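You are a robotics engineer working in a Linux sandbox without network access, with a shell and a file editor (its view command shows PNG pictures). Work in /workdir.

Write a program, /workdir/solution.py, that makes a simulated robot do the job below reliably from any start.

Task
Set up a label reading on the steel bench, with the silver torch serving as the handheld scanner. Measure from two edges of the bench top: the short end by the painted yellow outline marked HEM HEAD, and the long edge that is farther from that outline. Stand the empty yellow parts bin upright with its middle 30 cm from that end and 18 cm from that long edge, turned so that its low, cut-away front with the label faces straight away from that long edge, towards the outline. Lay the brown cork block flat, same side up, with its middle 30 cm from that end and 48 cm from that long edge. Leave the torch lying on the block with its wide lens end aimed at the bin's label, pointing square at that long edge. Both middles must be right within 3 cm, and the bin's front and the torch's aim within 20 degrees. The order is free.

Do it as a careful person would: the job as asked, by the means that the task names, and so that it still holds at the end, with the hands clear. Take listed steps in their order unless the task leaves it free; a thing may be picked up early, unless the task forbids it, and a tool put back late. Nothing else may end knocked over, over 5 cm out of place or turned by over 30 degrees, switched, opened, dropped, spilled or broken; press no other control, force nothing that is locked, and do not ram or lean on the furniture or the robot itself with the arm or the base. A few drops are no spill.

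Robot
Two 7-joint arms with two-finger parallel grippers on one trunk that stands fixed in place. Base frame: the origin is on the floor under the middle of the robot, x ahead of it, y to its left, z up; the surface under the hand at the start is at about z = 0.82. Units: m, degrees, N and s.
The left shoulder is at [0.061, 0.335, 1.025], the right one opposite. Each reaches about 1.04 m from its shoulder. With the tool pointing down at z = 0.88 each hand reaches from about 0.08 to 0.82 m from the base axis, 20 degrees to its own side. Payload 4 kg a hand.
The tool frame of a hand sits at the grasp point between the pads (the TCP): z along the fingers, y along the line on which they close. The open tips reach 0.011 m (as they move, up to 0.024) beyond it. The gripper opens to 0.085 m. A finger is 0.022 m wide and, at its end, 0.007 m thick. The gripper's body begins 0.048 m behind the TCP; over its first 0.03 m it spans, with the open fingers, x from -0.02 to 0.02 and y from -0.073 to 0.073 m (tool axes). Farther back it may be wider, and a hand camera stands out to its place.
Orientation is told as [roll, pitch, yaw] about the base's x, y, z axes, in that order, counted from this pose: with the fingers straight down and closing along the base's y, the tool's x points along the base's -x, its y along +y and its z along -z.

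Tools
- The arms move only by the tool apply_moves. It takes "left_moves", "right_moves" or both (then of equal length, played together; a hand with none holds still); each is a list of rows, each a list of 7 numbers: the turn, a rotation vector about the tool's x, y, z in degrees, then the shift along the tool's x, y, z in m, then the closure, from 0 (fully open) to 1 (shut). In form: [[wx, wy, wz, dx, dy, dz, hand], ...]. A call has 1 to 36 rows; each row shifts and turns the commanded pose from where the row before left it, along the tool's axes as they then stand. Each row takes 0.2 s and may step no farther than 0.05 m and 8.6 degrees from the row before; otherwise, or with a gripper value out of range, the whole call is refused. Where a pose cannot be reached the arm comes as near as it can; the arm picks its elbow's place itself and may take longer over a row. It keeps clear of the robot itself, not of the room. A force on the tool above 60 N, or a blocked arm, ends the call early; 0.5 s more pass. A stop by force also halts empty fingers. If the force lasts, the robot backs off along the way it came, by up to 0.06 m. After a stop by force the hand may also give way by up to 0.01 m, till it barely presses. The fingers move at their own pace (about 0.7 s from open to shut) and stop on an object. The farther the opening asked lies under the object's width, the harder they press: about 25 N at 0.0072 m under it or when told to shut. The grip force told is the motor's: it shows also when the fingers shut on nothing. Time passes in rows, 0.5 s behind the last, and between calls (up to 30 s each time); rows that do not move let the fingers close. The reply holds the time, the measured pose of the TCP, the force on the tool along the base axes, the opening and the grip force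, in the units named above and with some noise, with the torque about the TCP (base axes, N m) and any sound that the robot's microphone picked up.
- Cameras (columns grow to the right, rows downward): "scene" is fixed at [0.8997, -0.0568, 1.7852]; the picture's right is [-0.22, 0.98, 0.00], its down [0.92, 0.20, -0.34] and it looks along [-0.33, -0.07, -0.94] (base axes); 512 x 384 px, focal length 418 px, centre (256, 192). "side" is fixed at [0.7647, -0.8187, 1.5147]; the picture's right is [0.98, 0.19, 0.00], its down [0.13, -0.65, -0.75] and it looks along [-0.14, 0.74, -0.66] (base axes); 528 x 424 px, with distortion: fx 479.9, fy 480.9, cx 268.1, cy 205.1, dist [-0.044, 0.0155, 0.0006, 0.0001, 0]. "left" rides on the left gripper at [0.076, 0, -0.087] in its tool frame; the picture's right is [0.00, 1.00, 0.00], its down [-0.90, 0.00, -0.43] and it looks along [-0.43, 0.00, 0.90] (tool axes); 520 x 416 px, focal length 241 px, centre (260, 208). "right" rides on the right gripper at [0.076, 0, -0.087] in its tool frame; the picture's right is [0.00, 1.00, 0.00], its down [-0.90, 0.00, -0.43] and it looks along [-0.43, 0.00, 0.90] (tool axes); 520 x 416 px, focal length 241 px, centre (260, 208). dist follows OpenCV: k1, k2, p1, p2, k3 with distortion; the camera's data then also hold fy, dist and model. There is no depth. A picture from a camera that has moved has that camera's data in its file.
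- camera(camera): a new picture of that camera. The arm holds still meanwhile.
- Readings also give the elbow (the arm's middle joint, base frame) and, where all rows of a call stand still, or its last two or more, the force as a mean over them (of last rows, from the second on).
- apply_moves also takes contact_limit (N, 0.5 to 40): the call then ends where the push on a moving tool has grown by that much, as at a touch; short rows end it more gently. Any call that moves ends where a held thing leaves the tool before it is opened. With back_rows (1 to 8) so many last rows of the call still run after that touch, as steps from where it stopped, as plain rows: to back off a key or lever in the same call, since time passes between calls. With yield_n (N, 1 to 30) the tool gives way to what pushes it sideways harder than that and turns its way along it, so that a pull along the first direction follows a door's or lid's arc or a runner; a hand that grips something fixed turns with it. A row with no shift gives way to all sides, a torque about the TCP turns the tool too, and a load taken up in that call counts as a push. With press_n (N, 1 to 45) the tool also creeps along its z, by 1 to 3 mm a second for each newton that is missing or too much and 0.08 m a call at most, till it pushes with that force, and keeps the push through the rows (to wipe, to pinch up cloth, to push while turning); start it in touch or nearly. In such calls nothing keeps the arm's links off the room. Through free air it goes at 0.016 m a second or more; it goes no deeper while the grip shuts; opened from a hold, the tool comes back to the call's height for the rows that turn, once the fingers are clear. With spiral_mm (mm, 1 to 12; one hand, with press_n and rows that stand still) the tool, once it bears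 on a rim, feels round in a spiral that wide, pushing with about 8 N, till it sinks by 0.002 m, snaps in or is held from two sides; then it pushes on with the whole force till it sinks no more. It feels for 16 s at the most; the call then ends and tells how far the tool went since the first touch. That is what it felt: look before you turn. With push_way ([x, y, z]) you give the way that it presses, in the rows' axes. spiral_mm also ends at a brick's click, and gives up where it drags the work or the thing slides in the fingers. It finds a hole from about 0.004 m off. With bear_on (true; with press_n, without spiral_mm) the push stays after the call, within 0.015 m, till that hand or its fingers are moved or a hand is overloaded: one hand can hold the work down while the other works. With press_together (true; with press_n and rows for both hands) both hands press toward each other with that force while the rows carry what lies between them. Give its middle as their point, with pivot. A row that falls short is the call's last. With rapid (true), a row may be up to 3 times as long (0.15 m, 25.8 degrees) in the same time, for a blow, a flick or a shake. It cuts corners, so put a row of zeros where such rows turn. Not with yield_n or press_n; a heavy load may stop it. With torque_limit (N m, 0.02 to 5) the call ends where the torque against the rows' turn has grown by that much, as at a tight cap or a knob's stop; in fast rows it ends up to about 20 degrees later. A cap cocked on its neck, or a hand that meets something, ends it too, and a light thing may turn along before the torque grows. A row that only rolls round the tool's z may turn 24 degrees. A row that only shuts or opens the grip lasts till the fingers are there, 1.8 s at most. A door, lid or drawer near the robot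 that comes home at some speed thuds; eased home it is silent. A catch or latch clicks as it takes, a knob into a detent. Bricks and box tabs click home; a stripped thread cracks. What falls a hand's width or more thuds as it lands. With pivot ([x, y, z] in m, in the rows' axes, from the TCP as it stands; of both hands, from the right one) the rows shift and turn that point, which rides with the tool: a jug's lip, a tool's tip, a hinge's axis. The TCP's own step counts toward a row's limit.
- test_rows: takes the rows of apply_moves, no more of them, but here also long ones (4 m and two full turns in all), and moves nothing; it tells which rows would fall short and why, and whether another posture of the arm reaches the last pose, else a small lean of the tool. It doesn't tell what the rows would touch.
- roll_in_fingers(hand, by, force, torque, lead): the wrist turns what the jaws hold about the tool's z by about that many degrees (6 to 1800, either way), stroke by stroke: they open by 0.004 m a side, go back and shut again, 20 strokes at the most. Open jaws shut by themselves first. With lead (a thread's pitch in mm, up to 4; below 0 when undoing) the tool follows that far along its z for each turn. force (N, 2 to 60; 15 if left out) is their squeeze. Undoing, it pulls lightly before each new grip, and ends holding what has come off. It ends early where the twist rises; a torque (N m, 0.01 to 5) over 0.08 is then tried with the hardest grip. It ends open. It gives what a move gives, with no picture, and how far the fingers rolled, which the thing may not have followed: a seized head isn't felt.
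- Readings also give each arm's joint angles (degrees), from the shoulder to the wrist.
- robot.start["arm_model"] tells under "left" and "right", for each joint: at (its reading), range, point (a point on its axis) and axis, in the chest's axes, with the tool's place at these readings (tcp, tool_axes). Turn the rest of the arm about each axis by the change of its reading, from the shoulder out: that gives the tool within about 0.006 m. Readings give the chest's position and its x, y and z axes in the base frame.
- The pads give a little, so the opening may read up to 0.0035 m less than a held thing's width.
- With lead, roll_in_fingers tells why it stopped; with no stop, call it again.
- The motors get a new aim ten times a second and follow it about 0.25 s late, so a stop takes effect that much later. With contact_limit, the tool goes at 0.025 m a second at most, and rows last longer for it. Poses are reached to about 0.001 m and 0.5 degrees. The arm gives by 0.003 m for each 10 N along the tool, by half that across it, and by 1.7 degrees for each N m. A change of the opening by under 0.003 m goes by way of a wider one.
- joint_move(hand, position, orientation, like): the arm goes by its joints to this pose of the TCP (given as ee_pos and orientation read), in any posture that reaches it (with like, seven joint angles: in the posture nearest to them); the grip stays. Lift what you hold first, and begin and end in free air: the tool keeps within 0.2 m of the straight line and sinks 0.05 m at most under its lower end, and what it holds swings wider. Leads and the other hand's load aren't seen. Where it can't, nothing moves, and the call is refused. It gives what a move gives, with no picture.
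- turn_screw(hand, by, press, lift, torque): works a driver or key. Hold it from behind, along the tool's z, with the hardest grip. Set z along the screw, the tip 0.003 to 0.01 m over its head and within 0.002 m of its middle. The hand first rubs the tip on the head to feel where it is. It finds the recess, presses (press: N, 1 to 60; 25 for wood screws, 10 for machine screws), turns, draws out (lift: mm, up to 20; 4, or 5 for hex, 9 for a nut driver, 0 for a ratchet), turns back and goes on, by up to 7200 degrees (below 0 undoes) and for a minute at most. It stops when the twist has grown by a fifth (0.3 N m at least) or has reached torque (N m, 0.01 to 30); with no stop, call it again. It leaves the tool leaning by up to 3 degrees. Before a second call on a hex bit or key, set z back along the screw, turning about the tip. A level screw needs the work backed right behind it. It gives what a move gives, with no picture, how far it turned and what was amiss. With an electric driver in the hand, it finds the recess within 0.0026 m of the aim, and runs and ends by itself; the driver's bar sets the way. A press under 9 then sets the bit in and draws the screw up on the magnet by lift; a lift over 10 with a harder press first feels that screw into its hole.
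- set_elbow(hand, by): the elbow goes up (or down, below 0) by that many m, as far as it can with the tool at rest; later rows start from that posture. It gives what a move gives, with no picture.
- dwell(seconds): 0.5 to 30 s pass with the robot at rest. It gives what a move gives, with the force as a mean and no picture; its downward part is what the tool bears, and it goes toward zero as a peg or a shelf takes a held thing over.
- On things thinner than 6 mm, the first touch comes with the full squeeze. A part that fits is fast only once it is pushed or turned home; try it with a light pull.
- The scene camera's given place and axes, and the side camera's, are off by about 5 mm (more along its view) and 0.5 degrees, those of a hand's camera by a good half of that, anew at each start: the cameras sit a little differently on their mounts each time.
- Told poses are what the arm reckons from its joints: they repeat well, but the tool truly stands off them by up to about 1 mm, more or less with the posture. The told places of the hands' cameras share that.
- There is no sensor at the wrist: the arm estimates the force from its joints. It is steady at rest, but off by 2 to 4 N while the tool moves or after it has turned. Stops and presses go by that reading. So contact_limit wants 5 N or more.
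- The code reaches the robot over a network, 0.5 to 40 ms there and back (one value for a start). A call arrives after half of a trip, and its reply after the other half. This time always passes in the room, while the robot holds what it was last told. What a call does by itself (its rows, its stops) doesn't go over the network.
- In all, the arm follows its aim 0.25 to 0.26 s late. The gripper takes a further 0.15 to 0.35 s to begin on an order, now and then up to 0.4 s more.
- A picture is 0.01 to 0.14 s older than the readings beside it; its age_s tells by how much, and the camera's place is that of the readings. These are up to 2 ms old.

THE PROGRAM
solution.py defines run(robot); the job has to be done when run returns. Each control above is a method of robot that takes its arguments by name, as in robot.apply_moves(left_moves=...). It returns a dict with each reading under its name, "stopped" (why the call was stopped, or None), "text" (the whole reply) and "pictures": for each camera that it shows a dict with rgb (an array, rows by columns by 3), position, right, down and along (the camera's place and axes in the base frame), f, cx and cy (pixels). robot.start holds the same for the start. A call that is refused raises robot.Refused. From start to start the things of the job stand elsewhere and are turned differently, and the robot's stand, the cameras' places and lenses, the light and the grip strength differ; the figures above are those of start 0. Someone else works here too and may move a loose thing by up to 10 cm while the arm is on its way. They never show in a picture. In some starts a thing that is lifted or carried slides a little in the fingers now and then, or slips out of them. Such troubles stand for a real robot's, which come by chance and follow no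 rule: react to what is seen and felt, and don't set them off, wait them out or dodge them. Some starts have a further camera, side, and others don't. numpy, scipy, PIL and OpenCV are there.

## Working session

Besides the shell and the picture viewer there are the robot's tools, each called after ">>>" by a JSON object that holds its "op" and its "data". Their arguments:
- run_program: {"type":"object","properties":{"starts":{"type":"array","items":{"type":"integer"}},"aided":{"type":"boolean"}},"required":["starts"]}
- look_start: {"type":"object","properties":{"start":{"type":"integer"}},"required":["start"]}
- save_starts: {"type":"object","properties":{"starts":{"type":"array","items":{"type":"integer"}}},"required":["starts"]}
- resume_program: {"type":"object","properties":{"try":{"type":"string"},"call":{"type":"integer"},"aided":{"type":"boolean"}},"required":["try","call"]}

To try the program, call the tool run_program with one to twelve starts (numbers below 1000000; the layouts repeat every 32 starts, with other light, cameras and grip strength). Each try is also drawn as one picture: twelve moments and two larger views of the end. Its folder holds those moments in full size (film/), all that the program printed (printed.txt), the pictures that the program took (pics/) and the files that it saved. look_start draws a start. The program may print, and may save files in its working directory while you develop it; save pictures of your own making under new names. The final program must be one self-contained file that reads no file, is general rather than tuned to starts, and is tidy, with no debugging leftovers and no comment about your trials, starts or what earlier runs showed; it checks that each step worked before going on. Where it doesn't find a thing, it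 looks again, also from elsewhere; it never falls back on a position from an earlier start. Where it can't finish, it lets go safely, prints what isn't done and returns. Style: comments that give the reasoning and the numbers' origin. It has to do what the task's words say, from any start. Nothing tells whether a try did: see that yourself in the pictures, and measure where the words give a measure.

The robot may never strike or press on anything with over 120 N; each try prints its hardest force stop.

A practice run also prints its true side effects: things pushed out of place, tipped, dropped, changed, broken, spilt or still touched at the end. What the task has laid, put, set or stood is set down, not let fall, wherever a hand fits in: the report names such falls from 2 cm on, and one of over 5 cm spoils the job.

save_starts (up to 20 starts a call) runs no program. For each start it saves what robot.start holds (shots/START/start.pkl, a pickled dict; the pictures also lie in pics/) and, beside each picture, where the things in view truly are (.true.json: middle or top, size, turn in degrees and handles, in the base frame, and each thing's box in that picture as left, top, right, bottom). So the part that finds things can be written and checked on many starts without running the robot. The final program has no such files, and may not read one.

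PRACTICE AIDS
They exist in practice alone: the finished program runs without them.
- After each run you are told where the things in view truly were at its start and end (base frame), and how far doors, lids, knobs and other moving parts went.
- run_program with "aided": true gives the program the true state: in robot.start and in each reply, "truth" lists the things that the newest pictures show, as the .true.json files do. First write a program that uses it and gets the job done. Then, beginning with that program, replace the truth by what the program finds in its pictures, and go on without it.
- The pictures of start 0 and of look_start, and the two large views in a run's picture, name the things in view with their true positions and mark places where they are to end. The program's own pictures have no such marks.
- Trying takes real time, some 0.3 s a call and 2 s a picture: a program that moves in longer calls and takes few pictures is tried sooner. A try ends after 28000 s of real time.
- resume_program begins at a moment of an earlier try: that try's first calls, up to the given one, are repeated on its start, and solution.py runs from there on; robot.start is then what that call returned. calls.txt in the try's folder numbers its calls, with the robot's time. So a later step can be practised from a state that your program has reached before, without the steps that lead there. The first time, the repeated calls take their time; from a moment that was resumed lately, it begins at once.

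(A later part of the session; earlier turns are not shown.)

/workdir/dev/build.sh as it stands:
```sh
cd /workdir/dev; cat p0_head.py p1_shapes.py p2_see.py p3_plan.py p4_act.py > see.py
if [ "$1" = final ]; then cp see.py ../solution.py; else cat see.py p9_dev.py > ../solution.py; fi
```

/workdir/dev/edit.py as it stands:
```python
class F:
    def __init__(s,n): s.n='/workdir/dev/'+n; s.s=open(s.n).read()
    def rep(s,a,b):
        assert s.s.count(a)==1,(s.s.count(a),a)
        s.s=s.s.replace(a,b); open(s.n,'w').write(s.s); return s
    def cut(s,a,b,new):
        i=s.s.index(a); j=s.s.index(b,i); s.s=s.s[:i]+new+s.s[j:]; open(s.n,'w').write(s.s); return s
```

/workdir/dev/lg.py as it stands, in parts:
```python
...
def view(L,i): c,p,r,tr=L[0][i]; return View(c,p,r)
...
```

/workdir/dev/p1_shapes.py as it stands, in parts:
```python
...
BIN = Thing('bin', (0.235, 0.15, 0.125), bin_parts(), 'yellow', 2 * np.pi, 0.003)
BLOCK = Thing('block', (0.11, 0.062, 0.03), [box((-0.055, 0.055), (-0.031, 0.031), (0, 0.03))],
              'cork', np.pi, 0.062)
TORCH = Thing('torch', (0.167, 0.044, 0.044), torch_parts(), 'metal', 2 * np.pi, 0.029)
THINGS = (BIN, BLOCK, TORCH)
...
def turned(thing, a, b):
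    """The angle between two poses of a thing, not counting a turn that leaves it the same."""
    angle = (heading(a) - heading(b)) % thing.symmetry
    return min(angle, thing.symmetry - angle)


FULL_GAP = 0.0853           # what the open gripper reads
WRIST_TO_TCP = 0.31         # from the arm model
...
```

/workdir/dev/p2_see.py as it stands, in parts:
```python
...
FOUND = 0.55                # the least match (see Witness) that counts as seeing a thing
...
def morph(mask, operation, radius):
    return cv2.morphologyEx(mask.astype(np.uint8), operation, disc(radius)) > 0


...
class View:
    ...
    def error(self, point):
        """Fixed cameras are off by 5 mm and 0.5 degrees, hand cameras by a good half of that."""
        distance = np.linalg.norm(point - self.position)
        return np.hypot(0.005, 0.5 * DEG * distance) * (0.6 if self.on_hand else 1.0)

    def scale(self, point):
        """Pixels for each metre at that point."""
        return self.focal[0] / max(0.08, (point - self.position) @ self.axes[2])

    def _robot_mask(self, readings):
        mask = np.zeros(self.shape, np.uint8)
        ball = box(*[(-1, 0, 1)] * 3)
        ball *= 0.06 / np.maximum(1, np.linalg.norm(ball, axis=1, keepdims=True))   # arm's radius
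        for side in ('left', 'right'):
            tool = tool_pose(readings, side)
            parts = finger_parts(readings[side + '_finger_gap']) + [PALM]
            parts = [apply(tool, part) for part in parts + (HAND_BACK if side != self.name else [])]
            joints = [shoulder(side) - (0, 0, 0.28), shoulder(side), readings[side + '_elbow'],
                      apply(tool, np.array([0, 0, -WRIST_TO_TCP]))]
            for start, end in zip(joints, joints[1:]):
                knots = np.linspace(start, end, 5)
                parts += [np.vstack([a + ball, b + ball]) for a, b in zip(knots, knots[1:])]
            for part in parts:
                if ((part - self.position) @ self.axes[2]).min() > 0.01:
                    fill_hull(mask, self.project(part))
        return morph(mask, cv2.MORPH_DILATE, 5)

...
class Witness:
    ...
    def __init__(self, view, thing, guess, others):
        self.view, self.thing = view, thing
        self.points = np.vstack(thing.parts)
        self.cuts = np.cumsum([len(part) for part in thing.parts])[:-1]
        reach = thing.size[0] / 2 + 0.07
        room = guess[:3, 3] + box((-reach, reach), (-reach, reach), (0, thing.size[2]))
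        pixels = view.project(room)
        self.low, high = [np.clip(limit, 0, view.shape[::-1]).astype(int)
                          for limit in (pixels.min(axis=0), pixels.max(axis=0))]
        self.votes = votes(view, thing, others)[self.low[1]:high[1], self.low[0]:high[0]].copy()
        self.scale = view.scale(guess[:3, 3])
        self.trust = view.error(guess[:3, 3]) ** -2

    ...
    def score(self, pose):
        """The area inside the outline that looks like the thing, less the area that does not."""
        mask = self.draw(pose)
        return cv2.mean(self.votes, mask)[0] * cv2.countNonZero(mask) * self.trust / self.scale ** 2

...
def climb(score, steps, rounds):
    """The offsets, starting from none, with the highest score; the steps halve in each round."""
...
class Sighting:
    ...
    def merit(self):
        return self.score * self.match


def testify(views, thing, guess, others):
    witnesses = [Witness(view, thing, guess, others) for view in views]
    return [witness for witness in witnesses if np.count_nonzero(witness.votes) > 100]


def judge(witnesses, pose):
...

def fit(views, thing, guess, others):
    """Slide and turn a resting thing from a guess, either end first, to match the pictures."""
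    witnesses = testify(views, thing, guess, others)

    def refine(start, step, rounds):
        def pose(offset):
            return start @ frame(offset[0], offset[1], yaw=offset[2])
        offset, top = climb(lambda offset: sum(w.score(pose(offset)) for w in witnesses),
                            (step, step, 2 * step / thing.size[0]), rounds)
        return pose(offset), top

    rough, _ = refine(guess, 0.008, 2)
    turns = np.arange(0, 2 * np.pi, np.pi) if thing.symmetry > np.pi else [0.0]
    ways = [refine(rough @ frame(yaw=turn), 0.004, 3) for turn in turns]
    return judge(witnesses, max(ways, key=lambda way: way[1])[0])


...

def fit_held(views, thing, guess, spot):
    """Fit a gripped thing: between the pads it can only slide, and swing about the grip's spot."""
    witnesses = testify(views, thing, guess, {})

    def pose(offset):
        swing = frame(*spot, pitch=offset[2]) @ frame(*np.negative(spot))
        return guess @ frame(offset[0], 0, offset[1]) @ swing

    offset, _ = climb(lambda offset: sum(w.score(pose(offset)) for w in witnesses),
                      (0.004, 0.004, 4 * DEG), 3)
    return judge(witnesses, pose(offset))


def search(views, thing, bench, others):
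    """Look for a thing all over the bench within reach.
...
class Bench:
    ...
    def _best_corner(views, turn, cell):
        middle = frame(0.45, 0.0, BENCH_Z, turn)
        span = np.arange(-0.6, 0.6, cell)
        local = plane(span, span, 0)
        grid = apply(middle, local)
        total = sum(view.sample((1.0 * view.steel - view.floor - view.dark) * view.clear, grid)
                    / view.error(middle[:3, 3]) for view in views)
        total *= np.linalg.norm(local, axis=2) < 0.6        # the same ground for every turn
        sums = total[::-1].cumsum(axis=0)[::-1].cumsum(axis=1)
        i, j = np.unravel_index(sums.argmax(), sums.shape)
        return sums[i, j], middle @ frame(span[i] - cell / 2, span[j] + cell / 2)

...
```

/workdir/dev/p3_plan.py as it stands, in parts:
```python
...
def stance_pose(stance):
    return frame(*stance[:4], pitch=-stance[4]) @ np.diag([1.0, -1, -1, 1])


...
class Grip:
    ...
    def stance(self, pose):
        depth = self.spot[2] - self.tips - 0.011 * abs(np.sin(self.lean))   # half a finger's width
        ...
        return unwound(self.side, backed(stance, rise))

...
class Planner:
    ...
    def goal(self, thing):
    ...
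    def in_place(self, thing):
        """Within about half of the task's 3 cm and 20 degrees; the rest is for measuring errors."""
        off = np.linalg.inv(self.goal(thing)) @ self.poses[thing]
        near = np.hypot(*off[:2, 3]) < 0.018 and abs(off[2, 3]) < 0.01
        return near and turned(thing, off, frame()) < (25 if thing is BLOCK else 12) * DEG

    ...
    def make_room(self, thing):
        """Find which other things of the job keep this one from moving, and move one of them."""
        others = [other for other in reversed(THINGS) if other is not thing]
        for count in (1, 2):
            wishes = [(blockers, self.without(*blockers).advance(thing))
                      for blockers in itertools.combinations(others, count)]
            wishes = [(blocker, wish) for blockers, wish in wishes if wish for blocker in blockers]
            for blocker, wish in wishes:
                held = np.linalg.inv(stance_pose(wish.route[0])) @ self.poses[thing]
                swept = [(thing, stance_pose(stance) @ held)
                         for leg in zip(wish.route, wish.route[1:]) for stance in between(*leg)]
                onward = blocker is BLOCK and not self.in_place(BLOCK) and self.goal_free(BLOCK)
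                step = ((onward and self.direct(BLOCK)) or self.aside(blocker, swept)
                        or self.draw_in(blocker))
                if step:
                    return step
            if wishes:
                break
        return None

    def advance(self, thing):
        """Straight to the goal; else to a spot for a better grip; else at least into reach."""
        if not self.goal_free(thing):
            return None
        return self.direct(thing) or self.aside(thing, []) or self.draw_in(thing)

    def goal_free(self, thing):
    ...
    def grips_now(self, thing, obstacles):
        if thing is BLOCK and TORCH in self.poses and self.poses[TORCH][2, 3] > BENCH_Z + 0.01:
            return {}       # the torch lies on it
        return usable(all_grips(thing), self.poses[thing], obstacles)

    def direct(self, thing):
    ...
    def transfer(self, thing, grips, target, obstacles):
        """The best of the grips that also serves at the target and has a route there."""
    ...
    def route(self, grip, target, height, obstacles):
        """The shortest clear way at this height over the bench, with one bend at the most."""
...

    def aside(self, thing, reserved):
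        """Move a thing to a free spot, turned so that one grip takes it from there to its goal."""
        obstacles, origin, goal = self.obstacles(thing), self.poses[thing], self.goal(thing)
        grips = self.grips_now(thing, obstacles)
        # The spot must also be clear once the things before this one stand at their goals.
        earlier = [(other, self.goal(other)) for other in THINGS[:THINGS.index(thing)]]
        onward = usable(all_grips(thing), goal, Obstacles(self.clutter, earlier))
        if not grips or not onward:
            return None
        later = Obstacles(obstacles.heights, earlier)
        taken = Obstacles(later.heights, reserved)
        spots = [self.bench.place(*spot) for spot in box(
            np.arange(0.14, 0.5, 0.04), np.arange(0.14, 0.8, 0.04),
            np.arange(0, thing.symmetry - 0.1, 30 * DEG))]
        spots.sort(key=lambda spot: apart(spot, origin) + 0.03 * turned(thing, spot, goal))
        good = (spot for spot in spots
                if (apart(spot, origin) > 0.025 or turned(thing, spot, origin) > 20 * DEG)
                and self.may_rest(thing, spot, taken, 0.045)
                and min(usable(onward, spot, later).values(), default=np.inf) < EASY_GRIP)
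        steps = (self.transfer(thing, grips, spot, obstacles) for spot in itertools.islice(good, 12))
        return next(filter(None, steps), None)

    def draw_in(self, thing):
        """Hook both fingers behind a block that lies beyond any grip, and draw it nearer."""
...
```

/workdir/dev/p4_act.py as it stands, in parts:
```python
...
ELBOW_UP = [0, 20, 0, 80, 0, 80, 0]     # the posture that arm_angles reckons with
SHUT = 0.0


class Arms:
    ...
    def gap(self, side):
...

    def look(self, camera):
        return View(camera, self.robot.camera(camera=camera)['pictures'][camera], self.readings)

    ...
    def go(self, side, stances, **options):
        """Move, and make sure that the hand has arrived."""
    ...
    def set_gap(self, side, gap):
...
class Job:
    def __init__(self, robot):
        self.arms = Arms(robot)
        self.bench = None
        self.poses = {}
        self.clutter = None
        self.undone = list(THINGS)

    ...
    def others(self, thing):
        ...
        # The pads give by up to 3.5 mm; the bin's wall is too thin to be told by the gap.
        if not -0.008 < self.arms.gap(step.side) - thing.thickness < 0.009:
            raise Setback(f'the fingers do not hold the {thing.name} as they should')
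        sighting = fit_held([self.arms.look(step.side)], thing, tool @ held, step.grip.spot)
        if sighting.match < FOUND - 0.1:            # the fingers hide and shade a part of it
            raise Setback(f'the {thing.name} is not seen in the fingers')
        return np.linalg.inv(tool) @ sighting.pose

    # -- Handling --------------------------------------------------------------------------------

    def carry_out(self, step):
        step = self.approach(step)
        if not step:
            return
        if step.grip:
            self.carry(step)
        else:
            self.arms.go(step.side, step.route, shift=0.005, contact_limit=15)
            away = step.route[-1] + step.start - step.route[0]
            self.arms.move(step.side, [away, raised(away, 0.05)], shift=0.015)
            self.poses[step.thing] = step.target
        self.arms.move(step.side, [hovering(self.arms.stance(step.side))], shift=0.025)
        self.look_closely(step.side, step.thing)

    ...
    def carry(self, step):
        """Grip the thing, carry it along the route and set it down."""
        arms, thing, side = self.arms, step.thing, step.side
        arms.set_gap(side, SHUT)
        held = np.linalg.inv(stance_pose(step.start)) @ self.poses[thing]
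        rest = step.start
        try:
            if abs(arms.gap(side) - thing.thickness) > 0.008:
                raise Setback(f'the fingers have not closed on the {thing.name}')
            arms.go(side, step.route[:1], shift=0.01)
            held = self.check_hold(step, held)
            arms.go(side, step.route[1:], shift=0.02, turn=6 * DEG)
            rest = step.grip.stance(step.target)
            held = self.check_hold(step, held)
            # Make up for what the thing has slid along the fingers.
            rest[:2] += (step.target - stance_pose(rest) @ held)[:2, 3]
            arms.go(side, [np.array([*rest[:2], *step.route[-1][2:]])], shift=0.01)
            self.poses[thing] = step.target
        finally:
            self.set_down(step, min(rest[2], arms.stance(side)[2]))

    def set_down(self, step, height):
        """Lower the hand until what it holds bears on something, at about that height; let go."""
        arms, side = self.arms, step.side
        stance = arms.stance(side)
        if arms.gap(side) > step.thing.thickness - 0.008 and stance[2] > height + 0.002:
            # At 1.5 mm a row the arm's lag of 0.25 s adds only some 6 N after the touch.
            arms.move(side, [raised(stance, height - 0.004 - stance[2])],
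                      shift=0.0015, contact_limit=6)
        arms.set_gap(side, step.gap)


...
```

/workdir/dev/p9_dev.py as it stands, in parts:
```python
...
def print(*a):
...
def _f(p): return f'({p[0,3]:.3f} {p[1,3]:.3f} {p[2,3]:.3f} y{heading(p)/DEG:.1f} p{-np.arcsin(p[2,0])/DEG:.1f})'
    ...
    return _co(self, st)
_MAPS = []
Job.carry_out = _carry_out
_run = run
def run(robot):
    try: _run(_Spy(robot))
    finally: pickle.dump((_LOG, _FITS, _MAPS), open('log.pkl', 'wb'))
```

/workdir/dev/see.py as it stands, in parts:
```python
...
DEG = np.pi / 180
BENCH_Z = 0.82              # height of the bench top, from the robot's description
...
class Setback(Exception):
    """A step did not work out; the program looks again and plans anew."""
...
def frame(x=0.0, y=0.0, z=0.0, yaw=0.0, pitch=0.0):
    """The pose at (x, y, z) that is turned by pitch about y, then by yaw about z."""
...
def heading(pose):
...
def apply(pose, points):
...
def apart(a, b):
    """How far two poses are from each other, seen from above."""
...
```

View /workdir/dev/t.png

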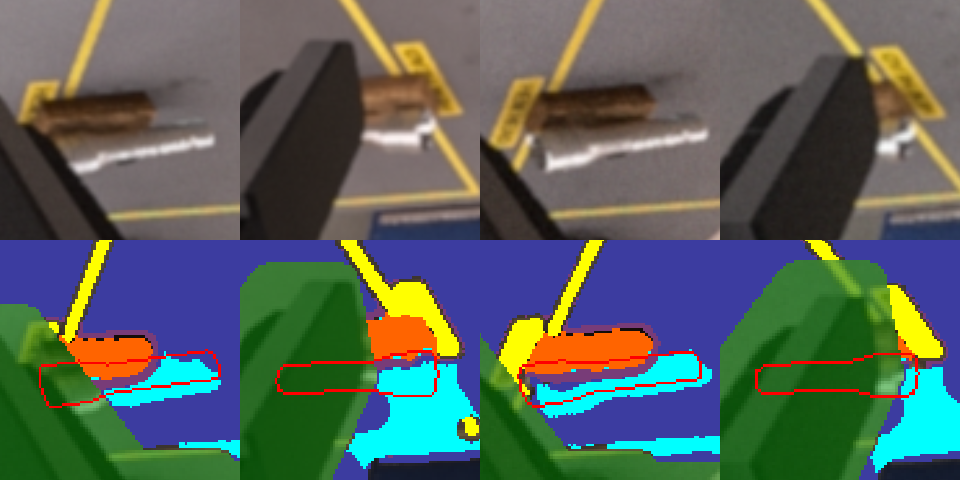

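```bash
cd /workdir/dev; export OMP_NUM_THREADS=1 OPENBLAS_NUM_THREADS=1; cat > e.py <<'E'
from edit import F
f=F('p2_see.py')
f.rep('''    def _robot_mask(self, readings):''','''    def doubt(self, point):
        """How far a place on the bench may be misjudged: that error and 2 px, seen aslant."""
        ray = self.position - point
        return (self.error(point) + 2 / self.scale(point)) * np.linalg.norm(ray) / ray[2]

    def _robot_mask(self, readings):''')
f.rep("view.error(guess[:3, 3]) ** -2","view.doubt(guess[:3, 3]) ** -2")
f.rep("/ view.error(middle[:3, 3]) for view","/ view.doubt(middle[:3, 3]) for view")
f.cut("def fit(views, thing, guess, others):","def fit_held",'''def fit(views, thing, guess, others, either_way=True):
    """Slide and turn a resting thing from a guess, or from its reverse, to match the pictures."""
    witnesses = testify(views, thing, guess, others)

    def refine(start, step, rounds):
        def pose(offset):
            return start @ frame(offset[0], offset[1], yaw=offset[2])
        offset, top = climb(lambda offset: sum(w.score(pose(offset)) for w in witnesses),
                            (step, step, 2 * step / thing.size[0]), rounds)
        return pose(offset), top

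    rough, _ = refine(guess, 0.008, 2)
    turns = (0, np.pi) if either_way and thing.symmetry > np.pi else (0,)
    ways = [refine(rough @ frame(yaw=turn), 0.004, 3) for turn in turns]
    return judge(witnesses, max(ways, key=lambda way: way[1])[0])


def fit_resting(views, thing, guess, others):
    """Fit a thing on the bench or, if it is the torch and its middle is over the block, on that."""
    def at(height):
        return fit(views, thing, frame(*guess[:2, 3], BENCH_Z + height, heading(guess)), others)

    def over_block(sighting):
        middle = apply(np.linalg.inv(others[BLOCK]), sighting.pose[:3, 3])
        return (np.abs(middle[:2]) < np.array(BLOCK.size[:2]) / 2).all()

    low = at(0)
    if thing is TORCH and BLOCK in others and apart(guess, others[BLOCK]) < 0.1:
        high = at(BLOCK.size[2])
        if over_block(high) and (over_block(low) or high.merit() > low.merit()):
            return high
    return low


''')
f=F('p3_plan.py')
f.rep("""        return self.direct(thing) or self.aside(thing, []) or self.draw_in(thing)
""","""        return self.direct(thing) or self.regrip(thing) or self.draw_in(thing)

    def regrip(self, thing):
        for step in itertools.islice(self.asides(thing, []), 4):
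            after = Planner(self.bench, self.clutter, {**self.poses, thing: step.target}, self.heights)
            if after.direct(thing):
                return step
        return None
""")
f.rep("or self.aside(blocker, swept)\n","or next(self.asides(blocker, swept), None)\n")
f.rep('''    def aside(self, thing, reserved):
        """Move a thing to a free spot, turned so that one grip takes it from there to its goal."""''','''    def asides(self, thing, reserved):
        """Steps to free spots, the nearest first, from which one grip serves for the goal too."""''')
f.rep("""        if not grips or not onward:
            return None
""","""        if not grips or not onward:
            return
""")
f.rep("""        steps = (self.transfer(thing, grips, spot, obstacles) for spot in itertools.islice(good, 12))
        return next(filter(None, steps), None)
""","""        for spot in itertools.islice(good, 12):
            step = self.transfer(thing, grips, spot, obstacles)
            if step:
                yield step
""")
f.rep('''        """Within about half of the task's 3 cm and 20 degrees; the rest is for measuring errors."""''','''        """Within under half of the task's 3 cm and 20 degrees; the rest is for measuring errors."""''')
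f.rep("< 0.018 and","< 0.013 and")
f.rep("else 12) * DEG","else 10) * DEG")
f=F('p4_act.py')
f.rep("""        self.poses = {}
        self.clutter""","""        self.poses = {}
        self.from_afar = {}     # where the last survey saw the things not handled since
        self.clutter""")
f.cut("        poses = {}\n        for thing in THINGS:","    # -- Handling",'''        seen = {}
        for thing in THINGS:
            sighting = self.find(views, thing, seen)
            if sighting.match < FOUND:
                return thing.name
            seen[thing] = sighting.pose
        # A pose measured from close by is kept unless the far views show a change.
        self.poses = {thing: self.poses[thing] if self.unmoved(thing, pose) else pose
                      for thing, pose in seen.items()}
        self.from_afar = seen
        return None

    def unmoved(self, thing, pose):
        return any(np.linalg.norm((poses[thing] - pose)[:3, 3]) < 0.015
                   and turned(thing, poses[thing], pose) < 12 * DEG
                   for poses in (self.poses, self.from_afar) if thing in poses)

    def find(self, views, thing, others):
        """Look where the thing was last seen and, unless it is still there, everywhere."""
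        if thing in self.poses:
            sighting = fit(views, thing, self.poses[thing], others, either_way=False)
            if sighting.match > FOUND and self.unmoved(thing, sighting.pose):
                return sighting
        return search(views, thing, self.bench, others)

    def look_closely(self, side, thing):
        """Measure the thing with the hand's camera; gives how far its ends were off."""
        views, known = [self.arms.look(side)], self.poses[thing]
        if thing is TORCH and on_block(known):
            bed = fit(views, BLOCK, self.poses[BLOCK], self.others(BLOCK))
            if bed.match > FOUND:
                self.poses[BLOCK] = bed.pose
        sighting = fit_resting(views, thing, known, self.others(thing))
        if sighting.match < FOUND:
            self.forget(thing)
            raise Setback(f'the {thing.name} is not where it was')
        self.poses[thing] = sighting.pose
        return apart(known, sighting.pose) + turned(thing, known, sighting.pose) * thing.size[0] / 2

    def forget(self, thing):
        del self.poses[thing]
        self.from_afar.pop(thing, None)

    def check_grip(self, step):
        if not self.arms.holds(step.side, step.thing):
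            raise Setback(f'the fingers do not hold the {step.thing.name} as they should')

    def slide(self, step, held):
        """How far, seen from above, the thing has slid from where it was gripped."""
        if step.thing is BIN:       # it fills the picture; the look after setting it down tells
            return np.zeros(2)
        expected = self.arms.pose(step.side) @ held
        sighting = fit_held([self.arms.look(step.side)], step.thing, expected, step.grip.spot)
        return (sighting.pose - expected)[:2, 3] * (sighting.match > FOUND)

''')
f.cut("        arms.set_gap(side, SHUT)\n","    def set_down",'''        self.from_afar.pop(thing, None)
        arms.set_gap(side, SHUT)
        held = np.linalg.inv(stance_pose(step.start)) @ self.poses[thing]
        rest = step.start
        try:
            self.check_grip(step)
            arms.go(side, step.route[:1], shift=0.01)
            self.check_grip(step)
            arms.go(side, step.route[1:], shift=0.02, turn=6 * DEG)
            self.check_grip(step)
            rest = step.grip.stance(step.target)
            arms.go(side, [step.route[-1] - (*self.slide(step, held), 0, 0, 0)], shift=0.01)
            self.poses[thing] = step.target
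        finally:
            self.set_down(step, min(rest[2], arms.stance(side)[2]))

''')
f.rep("if arms.gap(side) > step.thing.thickness - 0.008 and stance[2] > height + 0.002:","if arms.gap(side) > EMPTY and stance[2] > height + 0.002:")
f.rep("SHUT = 0.0\n","SHUT = 0.0\nEMPTY = 0.0015                          # shut fingers that read under half the bin's wall hold nothing\n")
f.rep('''    def look(self, camera):''','''    def holds(self, side, thing):
        return self.gap(side) > EMPTY and abs(self.gap(side) - thing.thickness) < 0.008

    def look(self, camera):''')
f.rep("""            self.poses[step.thing] = step.target
        self.arms.move""","""            self.poses[step.thing] = step.target
        self.arms.move""")
f.rep("""        self.from_afar.pop(thing, None)
        arms.set_gap(side, SHUT)""","""        arms.set_gap(side, SHUT)""")
f.rep("""        if step.grip:
            self.carry(step)""","""        self.from_afar.pop(step.thing, None)
        if step.grip:
            self.carry(step)""")
f=F('p1_shapes.py')
f.rep('''FULL_GAP = ''','''def on_block(pose):
    return pose[2, 3] > BENCH_Z + BLOCK.size[2] / 2


FULL_GAP = ''')
f=F('p3_plan.py')
f.rep("self.poses[TORCH][2, 3] > BENCH_Z + 0.01:\n            return {}       # the torch lies on it","on_block(self.poses[TORCH]):\n            return {}")
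f=F('p9_dev.py')
f.rep("_MAPS = []\n","""_MAPS = []
_fi = Job.find
def _find(self, views, thing, others):
    r = _fi(self, views, thing, others); print(f'  FIND {thing.name} {_f(r.pose)} m{r.match:.2f} nv{len(views)}'); return r
Job.find = _find
""")
E
python3 e.py; sh build.sh; python3 t1.py; (python3 t_plan.py none $(seq 0 15) >a.txt & python3 t_plan.py none $(seq 16 31) > b.txt; wait; cat a.txt b.txt | sed 's/ g0\.[0-9]*//g; s/ y[-0-9>]*//g')
```

```text
005_start1 [26] block   -3   -1   0 a  -1 m0.55 | torch    0   -1   5 a   1 m0.81 | 
005_start1 [27, 28, 29, 30] block   -1    3   0 a   3 m0.84 | torch    2    3   5 a  -2 m0.72 | 
005_start1 [27, 29, 30] block   -6    1   0 a   1 m0.80 | torch   -5    4   5 a  -1 m0.68 | 
005_start1 [31] block    7    2   0 a   1 m0.74 | torch    4    0   5 a  -5 m0.72 | 
005_start1 [32] block   -3   -7   0 a  -1 m0.70 | torch   -7   -4   5 a   4 m0.75 | 
005_start1 [33] block    6    0   0 a   2 m0.60 | torch    6    0   5 a   1 m0.81 | 
005_start15 [26] block   -4    2   0 a   0 m0.59 | torch    3    2   4 a   1 m0.81 | 
005_start15 [27, 28, 29, 30] block    8   -8   0 a   0 m0.85 | torch   14   -8   4 a   0 m0.72 | 
005_start15 [27, 29, 30] block    8   -8   0 a   0 m0.86 | torch   14   -8   4 a   0 m0.75 | 
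0 3.6s bin:l l25 h0.020 | DRAW r lean15 [-0.07  0.03] | block:r l0 h0.020 ASIDE[ 0.69 -0.21] | block:r l31 h0.020 | torch:r l0 h0.020 ASIDE[ 0.53 -0.33] | torch:r l37 h0.045
1 0.4s bin:l l0 h0.020 | block:r l18 h0.020 | torch:l l31 h0.045
2 1.1s bin:l l10 h0.020 | DRAW r lean15 [-0.05  0.  ] | block:r l25 h0.020 | torch:r l10 h0.020 ASIDE[ 0.6 -0.2] | torch:r l25 h0.045
3 0.4s bin:l l10 h0.020 | block:r l25 h0.020 | torch:l l31 h0.045
4 1.6s bin:l l0 h0.020 | DRAW r lean15 [-0.05  0.  ] | block:r l25 h0.020 | torch:r l0 h0.020 ASIDE[ 0.48 -0.32] | torch:l l37 h0.045
5 1.2s bin:l l10 h0.020 | block:r l18 h0.020 ASIDE[ 0.77 -0.2 ] | block:r l31 h0.020 | torch:r l0 h0.020 ASIDE[ 0.57 -0.24] | torch:l l37 h0.045
6 2.1s bin:l l18 h0.020 | torch:r l0 h0.020 ASIDE[ 0.57 -0.26] | DRAW r lean23 [-0.14  0.  ] | block:r l25 h0.020 | torch:r l31 h0.045
7 0.8s bin:l l10 h0.020 | DRAW r lean15 [-0.06  0.  ] | block:r l25 h0.020 | torch:r l31 h0.045
8 0.6s bin:r l0 h0.020 | block:r l18 h0.020 | torch:l l31 h0.045
9 1.7s torch:l l0 h0.020 ASIDE[ 0.44 -0.12] | block:r l0 h0.020 ASIDE[ 0.64 -0.12] | bin:l l0 h0.020 | block:r l25 h0.020 | torch:l l25 h0.045
10 1.4s bin:l l10 h0.020 | DRAW r lean19 [-0.08  0.  ] | block:r l25 h0.020 | torch:r l0 h0.020 ASIDE[ 0.61 -0.29] | torch:r l31 h0.045
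11 0.7s bin:l l0 h0.020 | DRAW r lean15 [-0.03  0.  ] | block:r l18 h0.020 | torch:l l18 h0.045
12 1.2s bin:r l0 h0.020 | DRAW r lean15 [-0.03  0.  ] | block:r l25 h0.020 | torch:r l0 h0.020 ASIDE[ 0.53 -0.25] | torch:r l31 h0.045
13 1.5s bin:l l10 h0.020 | DRAW r lean23 [-0.14  0.  ] | block:r l25 h0.020 | torch:r l0 h0.020 ASIDE[ 0.53 -0.25] | torch:r l31 h0.045
14 0.4s bin:l l0 h0.020 | block:r l25 h0.020 | torch:r l31 h0.045
15 0.6s bin:l l10 h0.020 | block:r l25 h0.020 | torch:r l31 h0.045
16 1.0s bin:l l10 h0.020 | DRAW r lean27 [-0.12  0.  ] | block:r l31 h0.020 | torch:r l37 h0.045
17 0.6s bin:l l0 h0.020 | block:r l25 h0.020 | torch:l l25 h0.045
18 1.3s bin:l l0 h0.020 | block:r l18 h0.020 | torch:r l0 h0.020 ASIDE[ 0.52 -0.2 ] | torch:l l37 h0.045
19 0.5s bin:l l0 h0.020 | block:r l31 h0.020 | torch:r l31 h0.045
20 2.9s bin:l l10 h0.020 | block:r l0 h0.020 ASIDE[ 0.69 -0.15] | block:l l31 h0.045 | torch:r l0 h0.020 ASIDE[ 0.52 -0.27] | torch:l l31 h0.045
21 1.2s torch:r l0 h0.020 ASIDE[ 0.39 -0.11] | bin:l l0 h0.020 | block:r l18 h0.020 | torch:l l18 h0.045
22 0.9s bin:l l10 h0.020 | DRAW r lean19 [-0.09  0.  ] | block:r l25 h0.020 | torch:l l31 h0.045
23 1.2s torch:r l0 h0.020 ASIDE[ 0.44 -0.2 ] | bin:l l0 h0.020 | block:r l25 h0.020 | torch:l l37 h0.045
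24 1.1s bin:l l0 h0.020 | block:r l18 h0.020 | torch:r l0 h0.020 ASIDE[ 0.39 -0.29] | torch:l l25 h0.045
25 1.5s block:r l0 h0.020 ASIDE[ 0.64 -0.16] | bin:l l0 h0.020 | block:r l25 h0.020 | torch:r l0 h0.020 ASIDE[ 0.44 -0.24] | torch:l l31 h0.045
26 1.4s torch:r l0 h0.020 ASIDE[ 0.53 -0.26] | bin:l l10 h0.020 | DRAW r lean15 [-0.09  0.  ] | block:r l25 h0.020 | torch:r l31 h0.045
27 1.3s torch:r l0 h0.020 ASIDE[ 0.48 -0.16] | bin:l l10 h0.020 | block:r l25 h0.020 | torch:l l25 h0.045
28 0.4s bin:l l10 h0.020 | block:r l25 h0.020 | torch:r l31 h0.045
29 4.1s torch:r l0 h0.020 ASIDE[ 0.61 -0.2 ] | bin:l l10 h0.020 | torch:r l0 h0.020 ASIDE[ 0.57 -0.24] | DRAW r lean35 [-0.18  0.  ] | block:r l31 h0.020 | torch:l l37 h0.045
30 0.5s bin:l l10 h0.020 | block:r l25 h0.020 | torch:l l31 h0.045
31 1.5s bin:l l0 h0.020 | block:l l25 h0.020 | torch:r l-18 h0.045 ASIDE[ 0.47 -0.19] | torch:l l18 h0.045
```

```bash
cd /workdir/dev; cat > e.py <<'E'
from edit import F
f=F('p4_act.py')
f.rep("""        sighting = fit_held([self.arms.look(step.side)], step.thing, expected, step.grip.spot)
""","""        view = self.arms.look(step.side)
        view.clear &= ~morph(view.dark, cv2.MORPH_DILATE, 4)    # the torch mirrors the black fingers
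        sighting = fit_held([view], step.thing, expected, step.grip.spot)
""")
E
python3 e.py; sh build.sh
```

```text
(no output)
```

>>> {"op": "run_program", "data": {"starts": [7,18,0,9,29,31], "aided": true}}

```text
start 7: the program ran to its end; ended at 140 s after 83 calls; force stops 0; side effects: none; picture: runs/006_start7/film.png
truly, at the start (base frame, m): parts bin middle [0.71, 0.11, 0.882], turned 50.0 degrees; sanding block middle [0.752, -0.242, 0.835], turned -90.0 degrees; torch middle [0.553, -0.282, 0.842], turned -115.0 degrees; cross screwdriver middle [0.507, -0.5, 0.835], turned -90.0 degrees
truly, at the end (base frame, m): parts bin middle [0.527, -0.053, 0.882], turned 90.0 degrees; sanding block middle [0.833, -0.056, 0.835], turned 179.0 degrees; torch middle [0.852, -0.055, 0.871], turned 179.0 degrees; cross screwdriver middle [0.507, -0.5, 0.835], turned -90.0 degrees; 50 mm flat hem roller middle [0.71, -0.577, 0.845], turned -90.0 degrees; 50 mm bevelled hem roller middle [0.71, -0.503, 0.845], turned -90.0 degrees; roller rack middle [0.71, -0.54, 0.843], turned -90.0 degrees; 58 mm bevelled hem roller middle [0.71, -0.43, 0.845], turned -90.0 degrees; locating pin middle [0.71, -0.759, 0.868], turned -90.0 degrees
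Looking again: the block is not where it was.
The bin, the block and the torch are in place.

start 18: the program ran to its end; ended at 139 s after 81 calls; force stops 0; side effects: none; picture: runs/006_start18/film.png
truly, at the start (base frame, m): parts bin middle [0.615, 0.048, 0.882], turned 50.0 degrees; sanding block middle [0.627, -0.257, 0.835], turned -90.0 degrees; torch middle [0.503, -0.197, 0.842], turned 53.0 degrees; cross screwdriver middle [0.4, -0.413, 0.835], turned -90.0 degrees; 58 mm bevelled hem roller middle [0.66, -0.38, 0.845], turned -90.0 degrees; 50 mm bevelled hem roller middle [0.66, -0.453, 0.845], turned -90.0 degrees; roller rack middle [0.66, -0.49, 0.843], turned -90.0 degrees; 50 mm flat hem roller middle [0.66, -0.527, 0.845], turned -90.0 degrees
truly, at the end (base frame, m): parts bin middle [0.482, 0.002, 0.882], turned 90.0 degrees; sanding block middle [0.788, -0.003, 0.835], turned 179.0 degrees; torch middle [0.798, -0.002, 0.871], turned 179.0 degrees; cross screwdriver middle [0.4, -0.413, 0.835], turned -90.0 degrees; 50 mm flat hem roller middle [0.66, -0.527, 0.845], turned -90.0 degrees; 50 mm bevelled hem roller middle [0.66, -0.453, 0.845], turned -90.0 degrees; locating pin middle [0.66, -0.709, 0.868], turned -90.0 degrees; roller rack middle [0.66, -0.49, 0.843], turned -90.0 degrees; 58 mm bevelled hem roller middle [0.66, -0.38, 0.845], turned -90.0 degrees; pin block middle [0.66, -0.765, 0.837], turned -90.0 degrees
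The bin, the block and the torch are in place.

start 0: the program ran to its end; ended at 188 s after 114 calls; force stops 0; side effects: none; picture: runs/006_start0/film.png
truly, at the start (base frame, m): parts bin middle [0.778, 0.001, 0.882], turned 50.0 degrees; sanding block middle [0.757, -0.267, 0.835], turned -90.0 degrees; torch middle [0.582, -0.379, 0.842], turned 82.0 degrees; cross screwdriver middle [0.45, -0.54, 0.835], turned -90.0 degrees; 58 mm bevelled hem roller middle [0.71, -0.38, 0.845], turned -90.0 degrees; 50 mm bevelled hem roller middle [0.71, -0.453, 0.845], turned -90.0 degrees; roller rack middle [0.71, -0.49, 0.843], turned -90.0 degrees; 50 mm flat hem roller middle [0.71, -0.527, 0.845], turned -90.0 degrees
truly, at the end (base frame, m): parts bin middle [0.534, -0.002, 0.882], turned 89.0 degrees; sanding block middle [0.839, -0.003, 0.835], turned -1.0 degrees; torch middle [0.853, -0.002, 0.871], turned 180.0 degrees; cross screwdriver middle [0.45, -0.54, 0.835], turned -90.0 degrees; 50 mm flat hem roller middle [0.71, -0.527, 0.845], turned -90.0 degrees; 50 mm bevelled hem roller middle [0.71, -0.453, 0.845], turned -90.0 degrees; locating pin middle [0.71, -0.709, 0.868], turned -90.0 degrees; roller rack middle [0.71, -0.49, 0.843], turned -90.0 degrees; 58 mm bevelled hem roller middle [0.71, -0.38, 0.845], turned -90.0 degrees
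The bin, the block and the torch are in place.

start 9: the program ran to its end; ended at 200 s after 143 calls; force stops 0; side effects: none; picture: runs/006_start9/film.png
truly, at the start (base frame, m): parts bin middle [0.641, 0.178, 0.882], turned 50.0 degrees; sanding block middle [0.632, -0.06, 0.835], turned -90.0 degrees; torch middle [0.451, -0.084, 0.842], turned 135.0 degrees
truly, at the end (base frame, m): parts bin middle [0.476, 0.042, 0.882], turned 90.0 degrees; sanding block middle [0.781, 0.04, 0.835], turned 180.0 degrees; torch middle [0.797, 0.035, 0.866], turned 177.0 degrees; cross screwdriver middle [0.4, -0.474, 0.835], turned -90.0 degrees; locating pin middle [0.66, -0.659, 0.868], turned -90.0 degrees; 50 mm flat hem roller middle [0.66, -0.477, 0.845], turned -90.0 degrees; 50 mm bevelled hem roller middle [0.66, -0.403, 0.845], turned -90.0 degrees; roller rack middle [0.66, -0.44, 0.843], turned -90.0 degrees; pin block middle [0.66, -0.715, 0.837], turned -90.0 degrees; 58 mm bevelled hem roller middle [0.66, -0.33, 0.845], turned -90.0 degrees
Looking again: the fingers do not hold the torch as they should.
Looking again: there is no clear way to move the torch.
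Looking again: there is no clear way to move the torch.
Looking again: there is no clear way to move the torch.
Looking again: there is no clear way to move the torch.
Looking again: there is no clear way to move the torch.
Looking again: there is no clear way to move the torch.
Looking again: there is no clear way to move the torch.
Stopped: there is no clear way to move the torch. Not in place: torch.

start 29: the program ran to its end; ended at 284 s after 169 calls; force stops 0; side effects: none; picture: runs/006_start29/film.png
truly, at the start (base frame, m): parts bin middle [0.741, 0.083, 0.882], turned 50.0 degrees; sanding block middle [0.864, -0.242, 0.835], turned -90.0 degrees; torch middle [0.613, -0.151, 0.842], turned -3.0 degrees; cross screwdriver middle [0.45, -0.52, 0.835], turned -90.0 degrees
truly, at the end (base frame, m): parts bin middle [0.525, -0.002, 0.882], turned 90.0 degrees; sanding block middle [0.827, -0.005, 0.835], turned -180.0 degrees; torch middle [0.842, -0.001, 0.864], turned -179.0 degrees; cross screwdriver middle [0.45, -0.52, 0.835], turned -90.0 degrees; 50 mm flat hem roller middle [0.71, -0.527, 0.845], turned -90.0 degrees; 50 mm bevelled hem roller middle [0.71, -0.453, 0.845], turned -90.0 degrees; locating pin middle [0.71, -0.709, 0.868], turned -90.0 degrees; roller rack middle [0.71, -0.49, 0.843], turned -90.0 degrees; locating pin middle [0.71, -0.746, 0.868], turned -90.0 degrees; 58 mm bevelled hem roller middle [0.71, -0.38, 0.845], turned -90.0 degrees
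Looking again: the right hand was stopped: stopped in row 10 (right hand): the held thing left the tool; the commanded pose is now the measured one.
Looking again: the left hand was stopped: stopped in row 15 (left hand): the held thing left the tool; the commanded pose is now the measured one.
The bin, the block and the torch are in place.

start 31: the program ran to its end; ended at 169 s after 97 calls; force stops 0; side effects: none; picture: runs/006_start31/film.png
truly, at the start (base frame, m): parts bin middle [0.656, 0.21, 0.882], turned 50.0 degrees; sanding block middle [0.599, -0.201, 0.835], turned -90.0 degrees; torch middle [0.459, -0.199, 0.842], turned -15.0 degrees; cross screwdriver middle [0.434, -0.4, 0.835], turned -90.0 degrees; 58 mm bevelled hem roller middle [0.61, -0.33, 0.845], turned -90.0 degrees; 50 mm bevelled hem roller middle [0.61, -0.403, 0.845], turned -90.0 degrees; roller rack middle [0.61, -0.44, 0.843], turned -90.0 degrees; 50 mm flat hem roller middle [0.61, -0.477, 0.845], turned -90.0 degrees; locating pin middle [0.61, -0.659, 0.868], turned -90.0 degrees
truly, at the end (base frame, m): parts bin middle [0.425, 0.049, 0.882], turned 91.0 degrees; sanding block middle [0.725, 0.048, 0.835], turned -2.0 degrees; torch middle [0.741, 0.052, 0.869], turned -177.0 degrees; locating pin middle [0.61, -0.659, 0.868], turned -90.0 degrees; 50 mm flat hem roller middle [0.61, -0.477, 0.845], turned -90.0 degrees; locating pin middle [0.61, -0.696, 0.868], turned -90.0 degrees; cross screwdriver middle [0.434, -0.4, 0.835], turned -90.0 degrees; locating pin middle [0.61, -0.734, 0.868], turned -90.0 degrees; 50 mm bevelled hem roller middle [0.61, -0.403, 0.845], turned -90.0 degrees; roller rack middle [0.61, -0.44, 0.843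], turned -90.0 degrees; pin block middle [0.61, -0.715, 0.837], turned -90.0 degrees; 58 mm bevelled hem roller middle [0.61, -0.33, 0.845], turned -90.0 degrees; locating pin middle [0.554, -0.775, 0.826], turned -176.0 degrees
Looking again: the fingers do not hold the torch as they should.
The bin, the block and the torch are in place.
```

```bash
cd /workdir; cat > dev/sh.py <<'E'
import sys,re
# compact view of dev.txt: python3 sh.py run [from_step] [to_step]
L=open(f'/workdir/runs/{sys.argv[1]}/dev.txt').read().split('\n')
a=int(sys.argv[2]) if len(sys.argv)>2 else -1; b=int(sys.argv[3]) if len(sys.argv)>3 else a
k=0; last={}
for l in L:
    if l.startswith('STEP'): k+=1; l=f'{k} '+l.split(' bench')[0]+(' bench'+l.split(' bench')[1] if k==1 else '')
    if not (a<=k<=b):
        if not l.startswith('  ') and a<0: print(l[:140])
        continue
    if l.startswith('  pic'):
        items=re.findall(r'(bin|block|torch)(\[.*?\]y\S+)',l); ch=[n+v for n,v in items if last.get(n)!=v]; last.update(items)
        l=' '.join(l.split()[:2]+ch)
        if not ch: continue
    l=re.sub(r' r\d+ ',' ',l); l=re.sub(r' q \[.*?\]','',l) if 'q' not in sys.argv else l; l=re.sub(r' p-?0\.0\)',')',l).replace(', ',' ').replace(' 0.820 ',' ')
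    print(l[:150])
E
for s in 9 29 31; do python3 dev/sh.py 006_start$s | uniq; grep pic runs/006_start$s/dev.txt | tail -1; done;  python3 dev/sh.py 006_start9 5 6 | head -50
```

```text
1 STEP torch left  lean0 yaw-44 h0.020 to (0.439 -0.159 0.820 y180.0 p-0.0) bench (0.299 0.341 0.820 y0.0 p-0.0)
2 STEP block right  lean0 yaw92 h0.020 to (0.639 -0.119 0.820 y30.0 p-0.0)
3 STEP bin left  lean0 yaw-40 h0.020 to (0.479 0.041 0.820 y0.0 p-0.0)
4 STEP block right  lean25 yaw30 h0.020 to (0.779 0.041 0.820 y0.0 p-0.0)
5 STEP torch left  lean25 yaw-1 h0.045 to (0.795 0.039 0.850 y180.0 p-0.0)
Looking again: the fingers do not hold the torch as they should.
6 STEP torch left  lean25 yaw1 h0.045 to (0.795 0.039 0.850 y180.0 p-0.0)
Looking again: there is no clear way to move the torch.
Stopped: there is no clear way to move the torch. Not in place: torch.

  pic74 right s bin[0.476, 0.042, 0.882]y90.0t0 block[0.781, 0.04, 0.835]y180.0t0 torch[0.797, 0.035, 0.866]y177.0t108
1 STEP bin left  lean10 yaw-41 h0.020 to (0.526 -0.002 0.820 y-0.5 p-0.0) bench (0.349 0.299 0.820 y-0.5 p-0.0)
2 STEP block right draw lean31 yaw-1 h0.000 to (0.682 -0.275 0.820 y-91.0 p-0.0)
3 STEP block right  lean31 yaw90 h0.020 to (0.826 -0.005 0.820 y179.5 p-0.0)
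4 STEP torch right  lean-10 yaw-1 h0.020 to (0.605 -0.203 0.820 y149.5 p-0.0)
5 STEP bin right  lean0 yaw-0 h0.020 to (0.527 0.038 0.820 y29.5 p-0.0)
6 STEP torch right  lean0 yaw-3 h0.020 to (0.605 -0.203 0.820 y149.5 p-0.0)
Looking again: the right hand was stopped: stopped in row 10 (right hand): the held thing left the tool; the commanded pose is now the measu
7 STEP bin right  lean0 yaw30 h0.020 to (0.526 -0.002 0.820 y-0.5 p-0.0)
8 STEP torch right  lean0 yaw21 h0.020 to (0.605 -0.203 0.820 y149.5 p-0.0)
9 STEP torch left  lean37 yaw-31 h0.045 to (0.838 -0.002 0.850 y179.5 p-0.0)
Looking again: the left hand was stopped: stopped in row 15 (left hand): the held thing left the tool; the commanded pose is now the measure
10 STEP torch left  lean37 yaw-23 h0.045 to (0.838 -0.002 0.850 y179.5 p-0.0)
The bin, the block and the torch are in place.

  pic72 right s bin[0.525, -0.002, 0.882]y90.0t0 block[0.827, -0.005, 0.835]y-180.0t0 torch[0.842, -0.001, 0.864]y-179.0t172
1 STEP bin left  lean0 yaw-41 h0.020 to (0.428 0.050 0.820 y0.0 p-0.0) bench (0.248 0.350 0.820 y0.0 p-0.0)
2 STEP torch left  lean0 yaw-16 h0.020 to (0.428 -0.190 0.820 y180.0 p-0.0)
3 STEP block left  lean18 yaw-90 h0.020 to (0.728 0.050 0.820 y180.0 p-0.0)
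4 STEP torch left  lean18 yaw-1 h0.045 to (0.740 0.049 0.850 y180.0 p-0.0)
Looking again: the fingers do not hold the torch as they should.
5 STEP torch left  lean18 yaw-5 h0.045 to (0.740 0.049 0.850 y180.0 p-0.0)
The bin, the block and the torch are in place.

  pic40 right s bin[0.425, 0.049, 0.882]y91.0t0 block[0.725, 0.048, 0.835]y-2.0t0 torch[0.741, 0.052, 0.869]y-177.0t72
5 STEP torch left  lean25 yaw-1 h0.045 to (0.795 0.039 0.850 y180.0)
  mv t137.6 a l n17 [0.3736 -0.1578 1.0193] F [-2.6 -0.3 -2.9] g 0.0605 0.1 
pic37 left bin[0.476 0.042 0.882]y90.0t0 block[0.781 0.04 0.835]y180.0t0 torch[0.44 -0.163 0.837]y177.0t108
  fit_resting torch (0.438 -0.157 y179.3) -> (0.441 -0.159 y179.3) m0.92 s174
  mv t139.3 a l n5 [0.4306 -0.1581 0.9074] F [0.4 -1.9 -0.9] g 0.0605 0.0 
  fit_resting torch (0.441 -0.159 y179.3) -> (0.439 -0.160 y-179.3) m0.81 s239
  mv t142.9 a l n14 [0.4543 -0.1585 0.8512] F [0.3 1.5 -0.5] g 0.0605 0.1 
  mv t144.7 a l n1 [0.4543 -0.1593 0.8514] F [-0.2 2.0 0.3] g 0.0297 32.8 
  mv t146.2 a l n5 [0.4537 -0.1591 0.8965] F [-1.6 0.9 0.1] g 0.0 24.2 
  mv t147.8 a l n1 [0.4537 -0.1591 0.8968] F [-1.5 2.0 0.2] g 0.0605 0.1 
Looking again: the fingers do not hold the torch as they should.
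  mv t149.7 a l n6 [0.397 -0.1594 1.02] F [-0.5 1.9 -0.2] g 0.0605 0.1 
  mv t153.6 a l n17 [0.4588 0.5005 1.1597] F [0.5 -0.2 -1.1] g 0.0853 0.1 
pic39 scene torch[0.445 -0.162 0.837]y178.0t108
  FIND bin (0.475 0.032 y1.5) m0.93 nv4
  FIND block (0.784 0.031 y0.0) m0.85 nv4
  FIND torch (0.445 -0.165 y-179.3) m0.84 nv4
6 STEP torch left  lean25 yaw1 h0.045 to (0.795 0.039 0.850 y180.0)
  mv t158.8 a l n18 [0.3749 -0.162 1.0205] F [-0.7 1.3 0.7] g 0.0605 0.0 
  fit_resting torch (0.439 -0.160 y-179.3) -> (0.446 -0.157 y-178.6) m0.91 s167
  mv t160.6 a l n5 [0.4356 -0.1578 0.9066] F [-0.9 -1.8 -2.3] g 0.0605 0.0 
  fit_resting torch (0.446 -0.157 y-178.6) -> (0.443 -0.158 y-178.6) m0.80 s263
  mv t164.2 a l n14 [0.459 -0.1565 0.8515] F [-1.7 1.2 1.1] g 0.0605 0.1 
  mv t165.6 a l n1 [0.4587 -0.1572 0.852] F [-0.1 0.3 1.7] g 0.03 32.9 
  mv t167.2 a l n5 [0.4574 -0.1573 0.8967] F [-0.2 1.6 -0.6] g 0.03 32.8 
  mv t172.2 a l n22 [0.8096 0.0369 0.8964] F [-1.4 1.5 -1.0] g 0.03 32.9 
pic45 left torch[0.796 0.034 0.882]y177.0t108
  fit_held torch (0.795 0.037 0.865 y180.0 p0.1) -> (0.795 0.037 0.864 y180.0 p1.1) m0.60 s131
  mv t173.1 a l n1 [0.8097 0.0387 0.898] F [-0.7 0.9 -0.7] g 0.03 33.0 
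  mv t176.4 a l n14 [0.8096 0.0383 0.8818] F [0.7 0.7 3.5] g 0.0297 32.9 
  mv t178.2 a l n1 [0.8092 0.0385 0.8817] F [-1.0 0.7 0.0] g 0.0599 0.0 
  mv t180.1 a l n7 [0.7433 0.0384 1.0172] F [-2.9 0.7 -0.2] g 0.0599 0.1 
pic46 left torch[0.797 0.035 0.866]y177.0t108
  fit_resting torch (0.795 0.039 0.850 y180.0) -> (0.797 0.041 0.850 y180.0) m0.88 s178
  mv t184.5 a l n15 [0.4625 0.5017 1.1586] F [-0.7 -0.9 -0.4] g 0.0853 0.1 
  FIND bin (0.475 0.032 y1.0) m0.93 nv4
  FIND block (0.784 0.027 y1.0) m0.82 nv4
  fit_resting torch (1.025 0.295 y0.0) -> (1.049 0.295 y-13.7) m0.32 s0
  fit_resting torch (0.675 -0.680 y90.0) -> (0.659 -0.727 y92.1) m0.64 s13
  fit_resting torch (1.045 -0.215 y0.0) -> (0.981 -0.215 y33.6) m0.20 s0
  FIND torch (0.659 -0.727 y92.1) m0.64 nv4
Looking again: there is no clear way to move the torch.
  FIND bin (0.475 0.032 y1.0) m0.93 nv4
  FIND block (0.785 0.029 y-2.1) m0.83 nv4
  FIND torch (0.658 -0.726 y90.7) m0.61 nv4
Looking again: there is no clear way to move the torch.
  FIND bin (0.475 0.032 y1.0) m0.93 nv4
  FIND block (0.785 0.030 y0.0) m0.84 nv4
  FIND torch (0.659 -0.727 y92.1) m0.61 nv4
Looking again: there is no clear way to move the torch.
```

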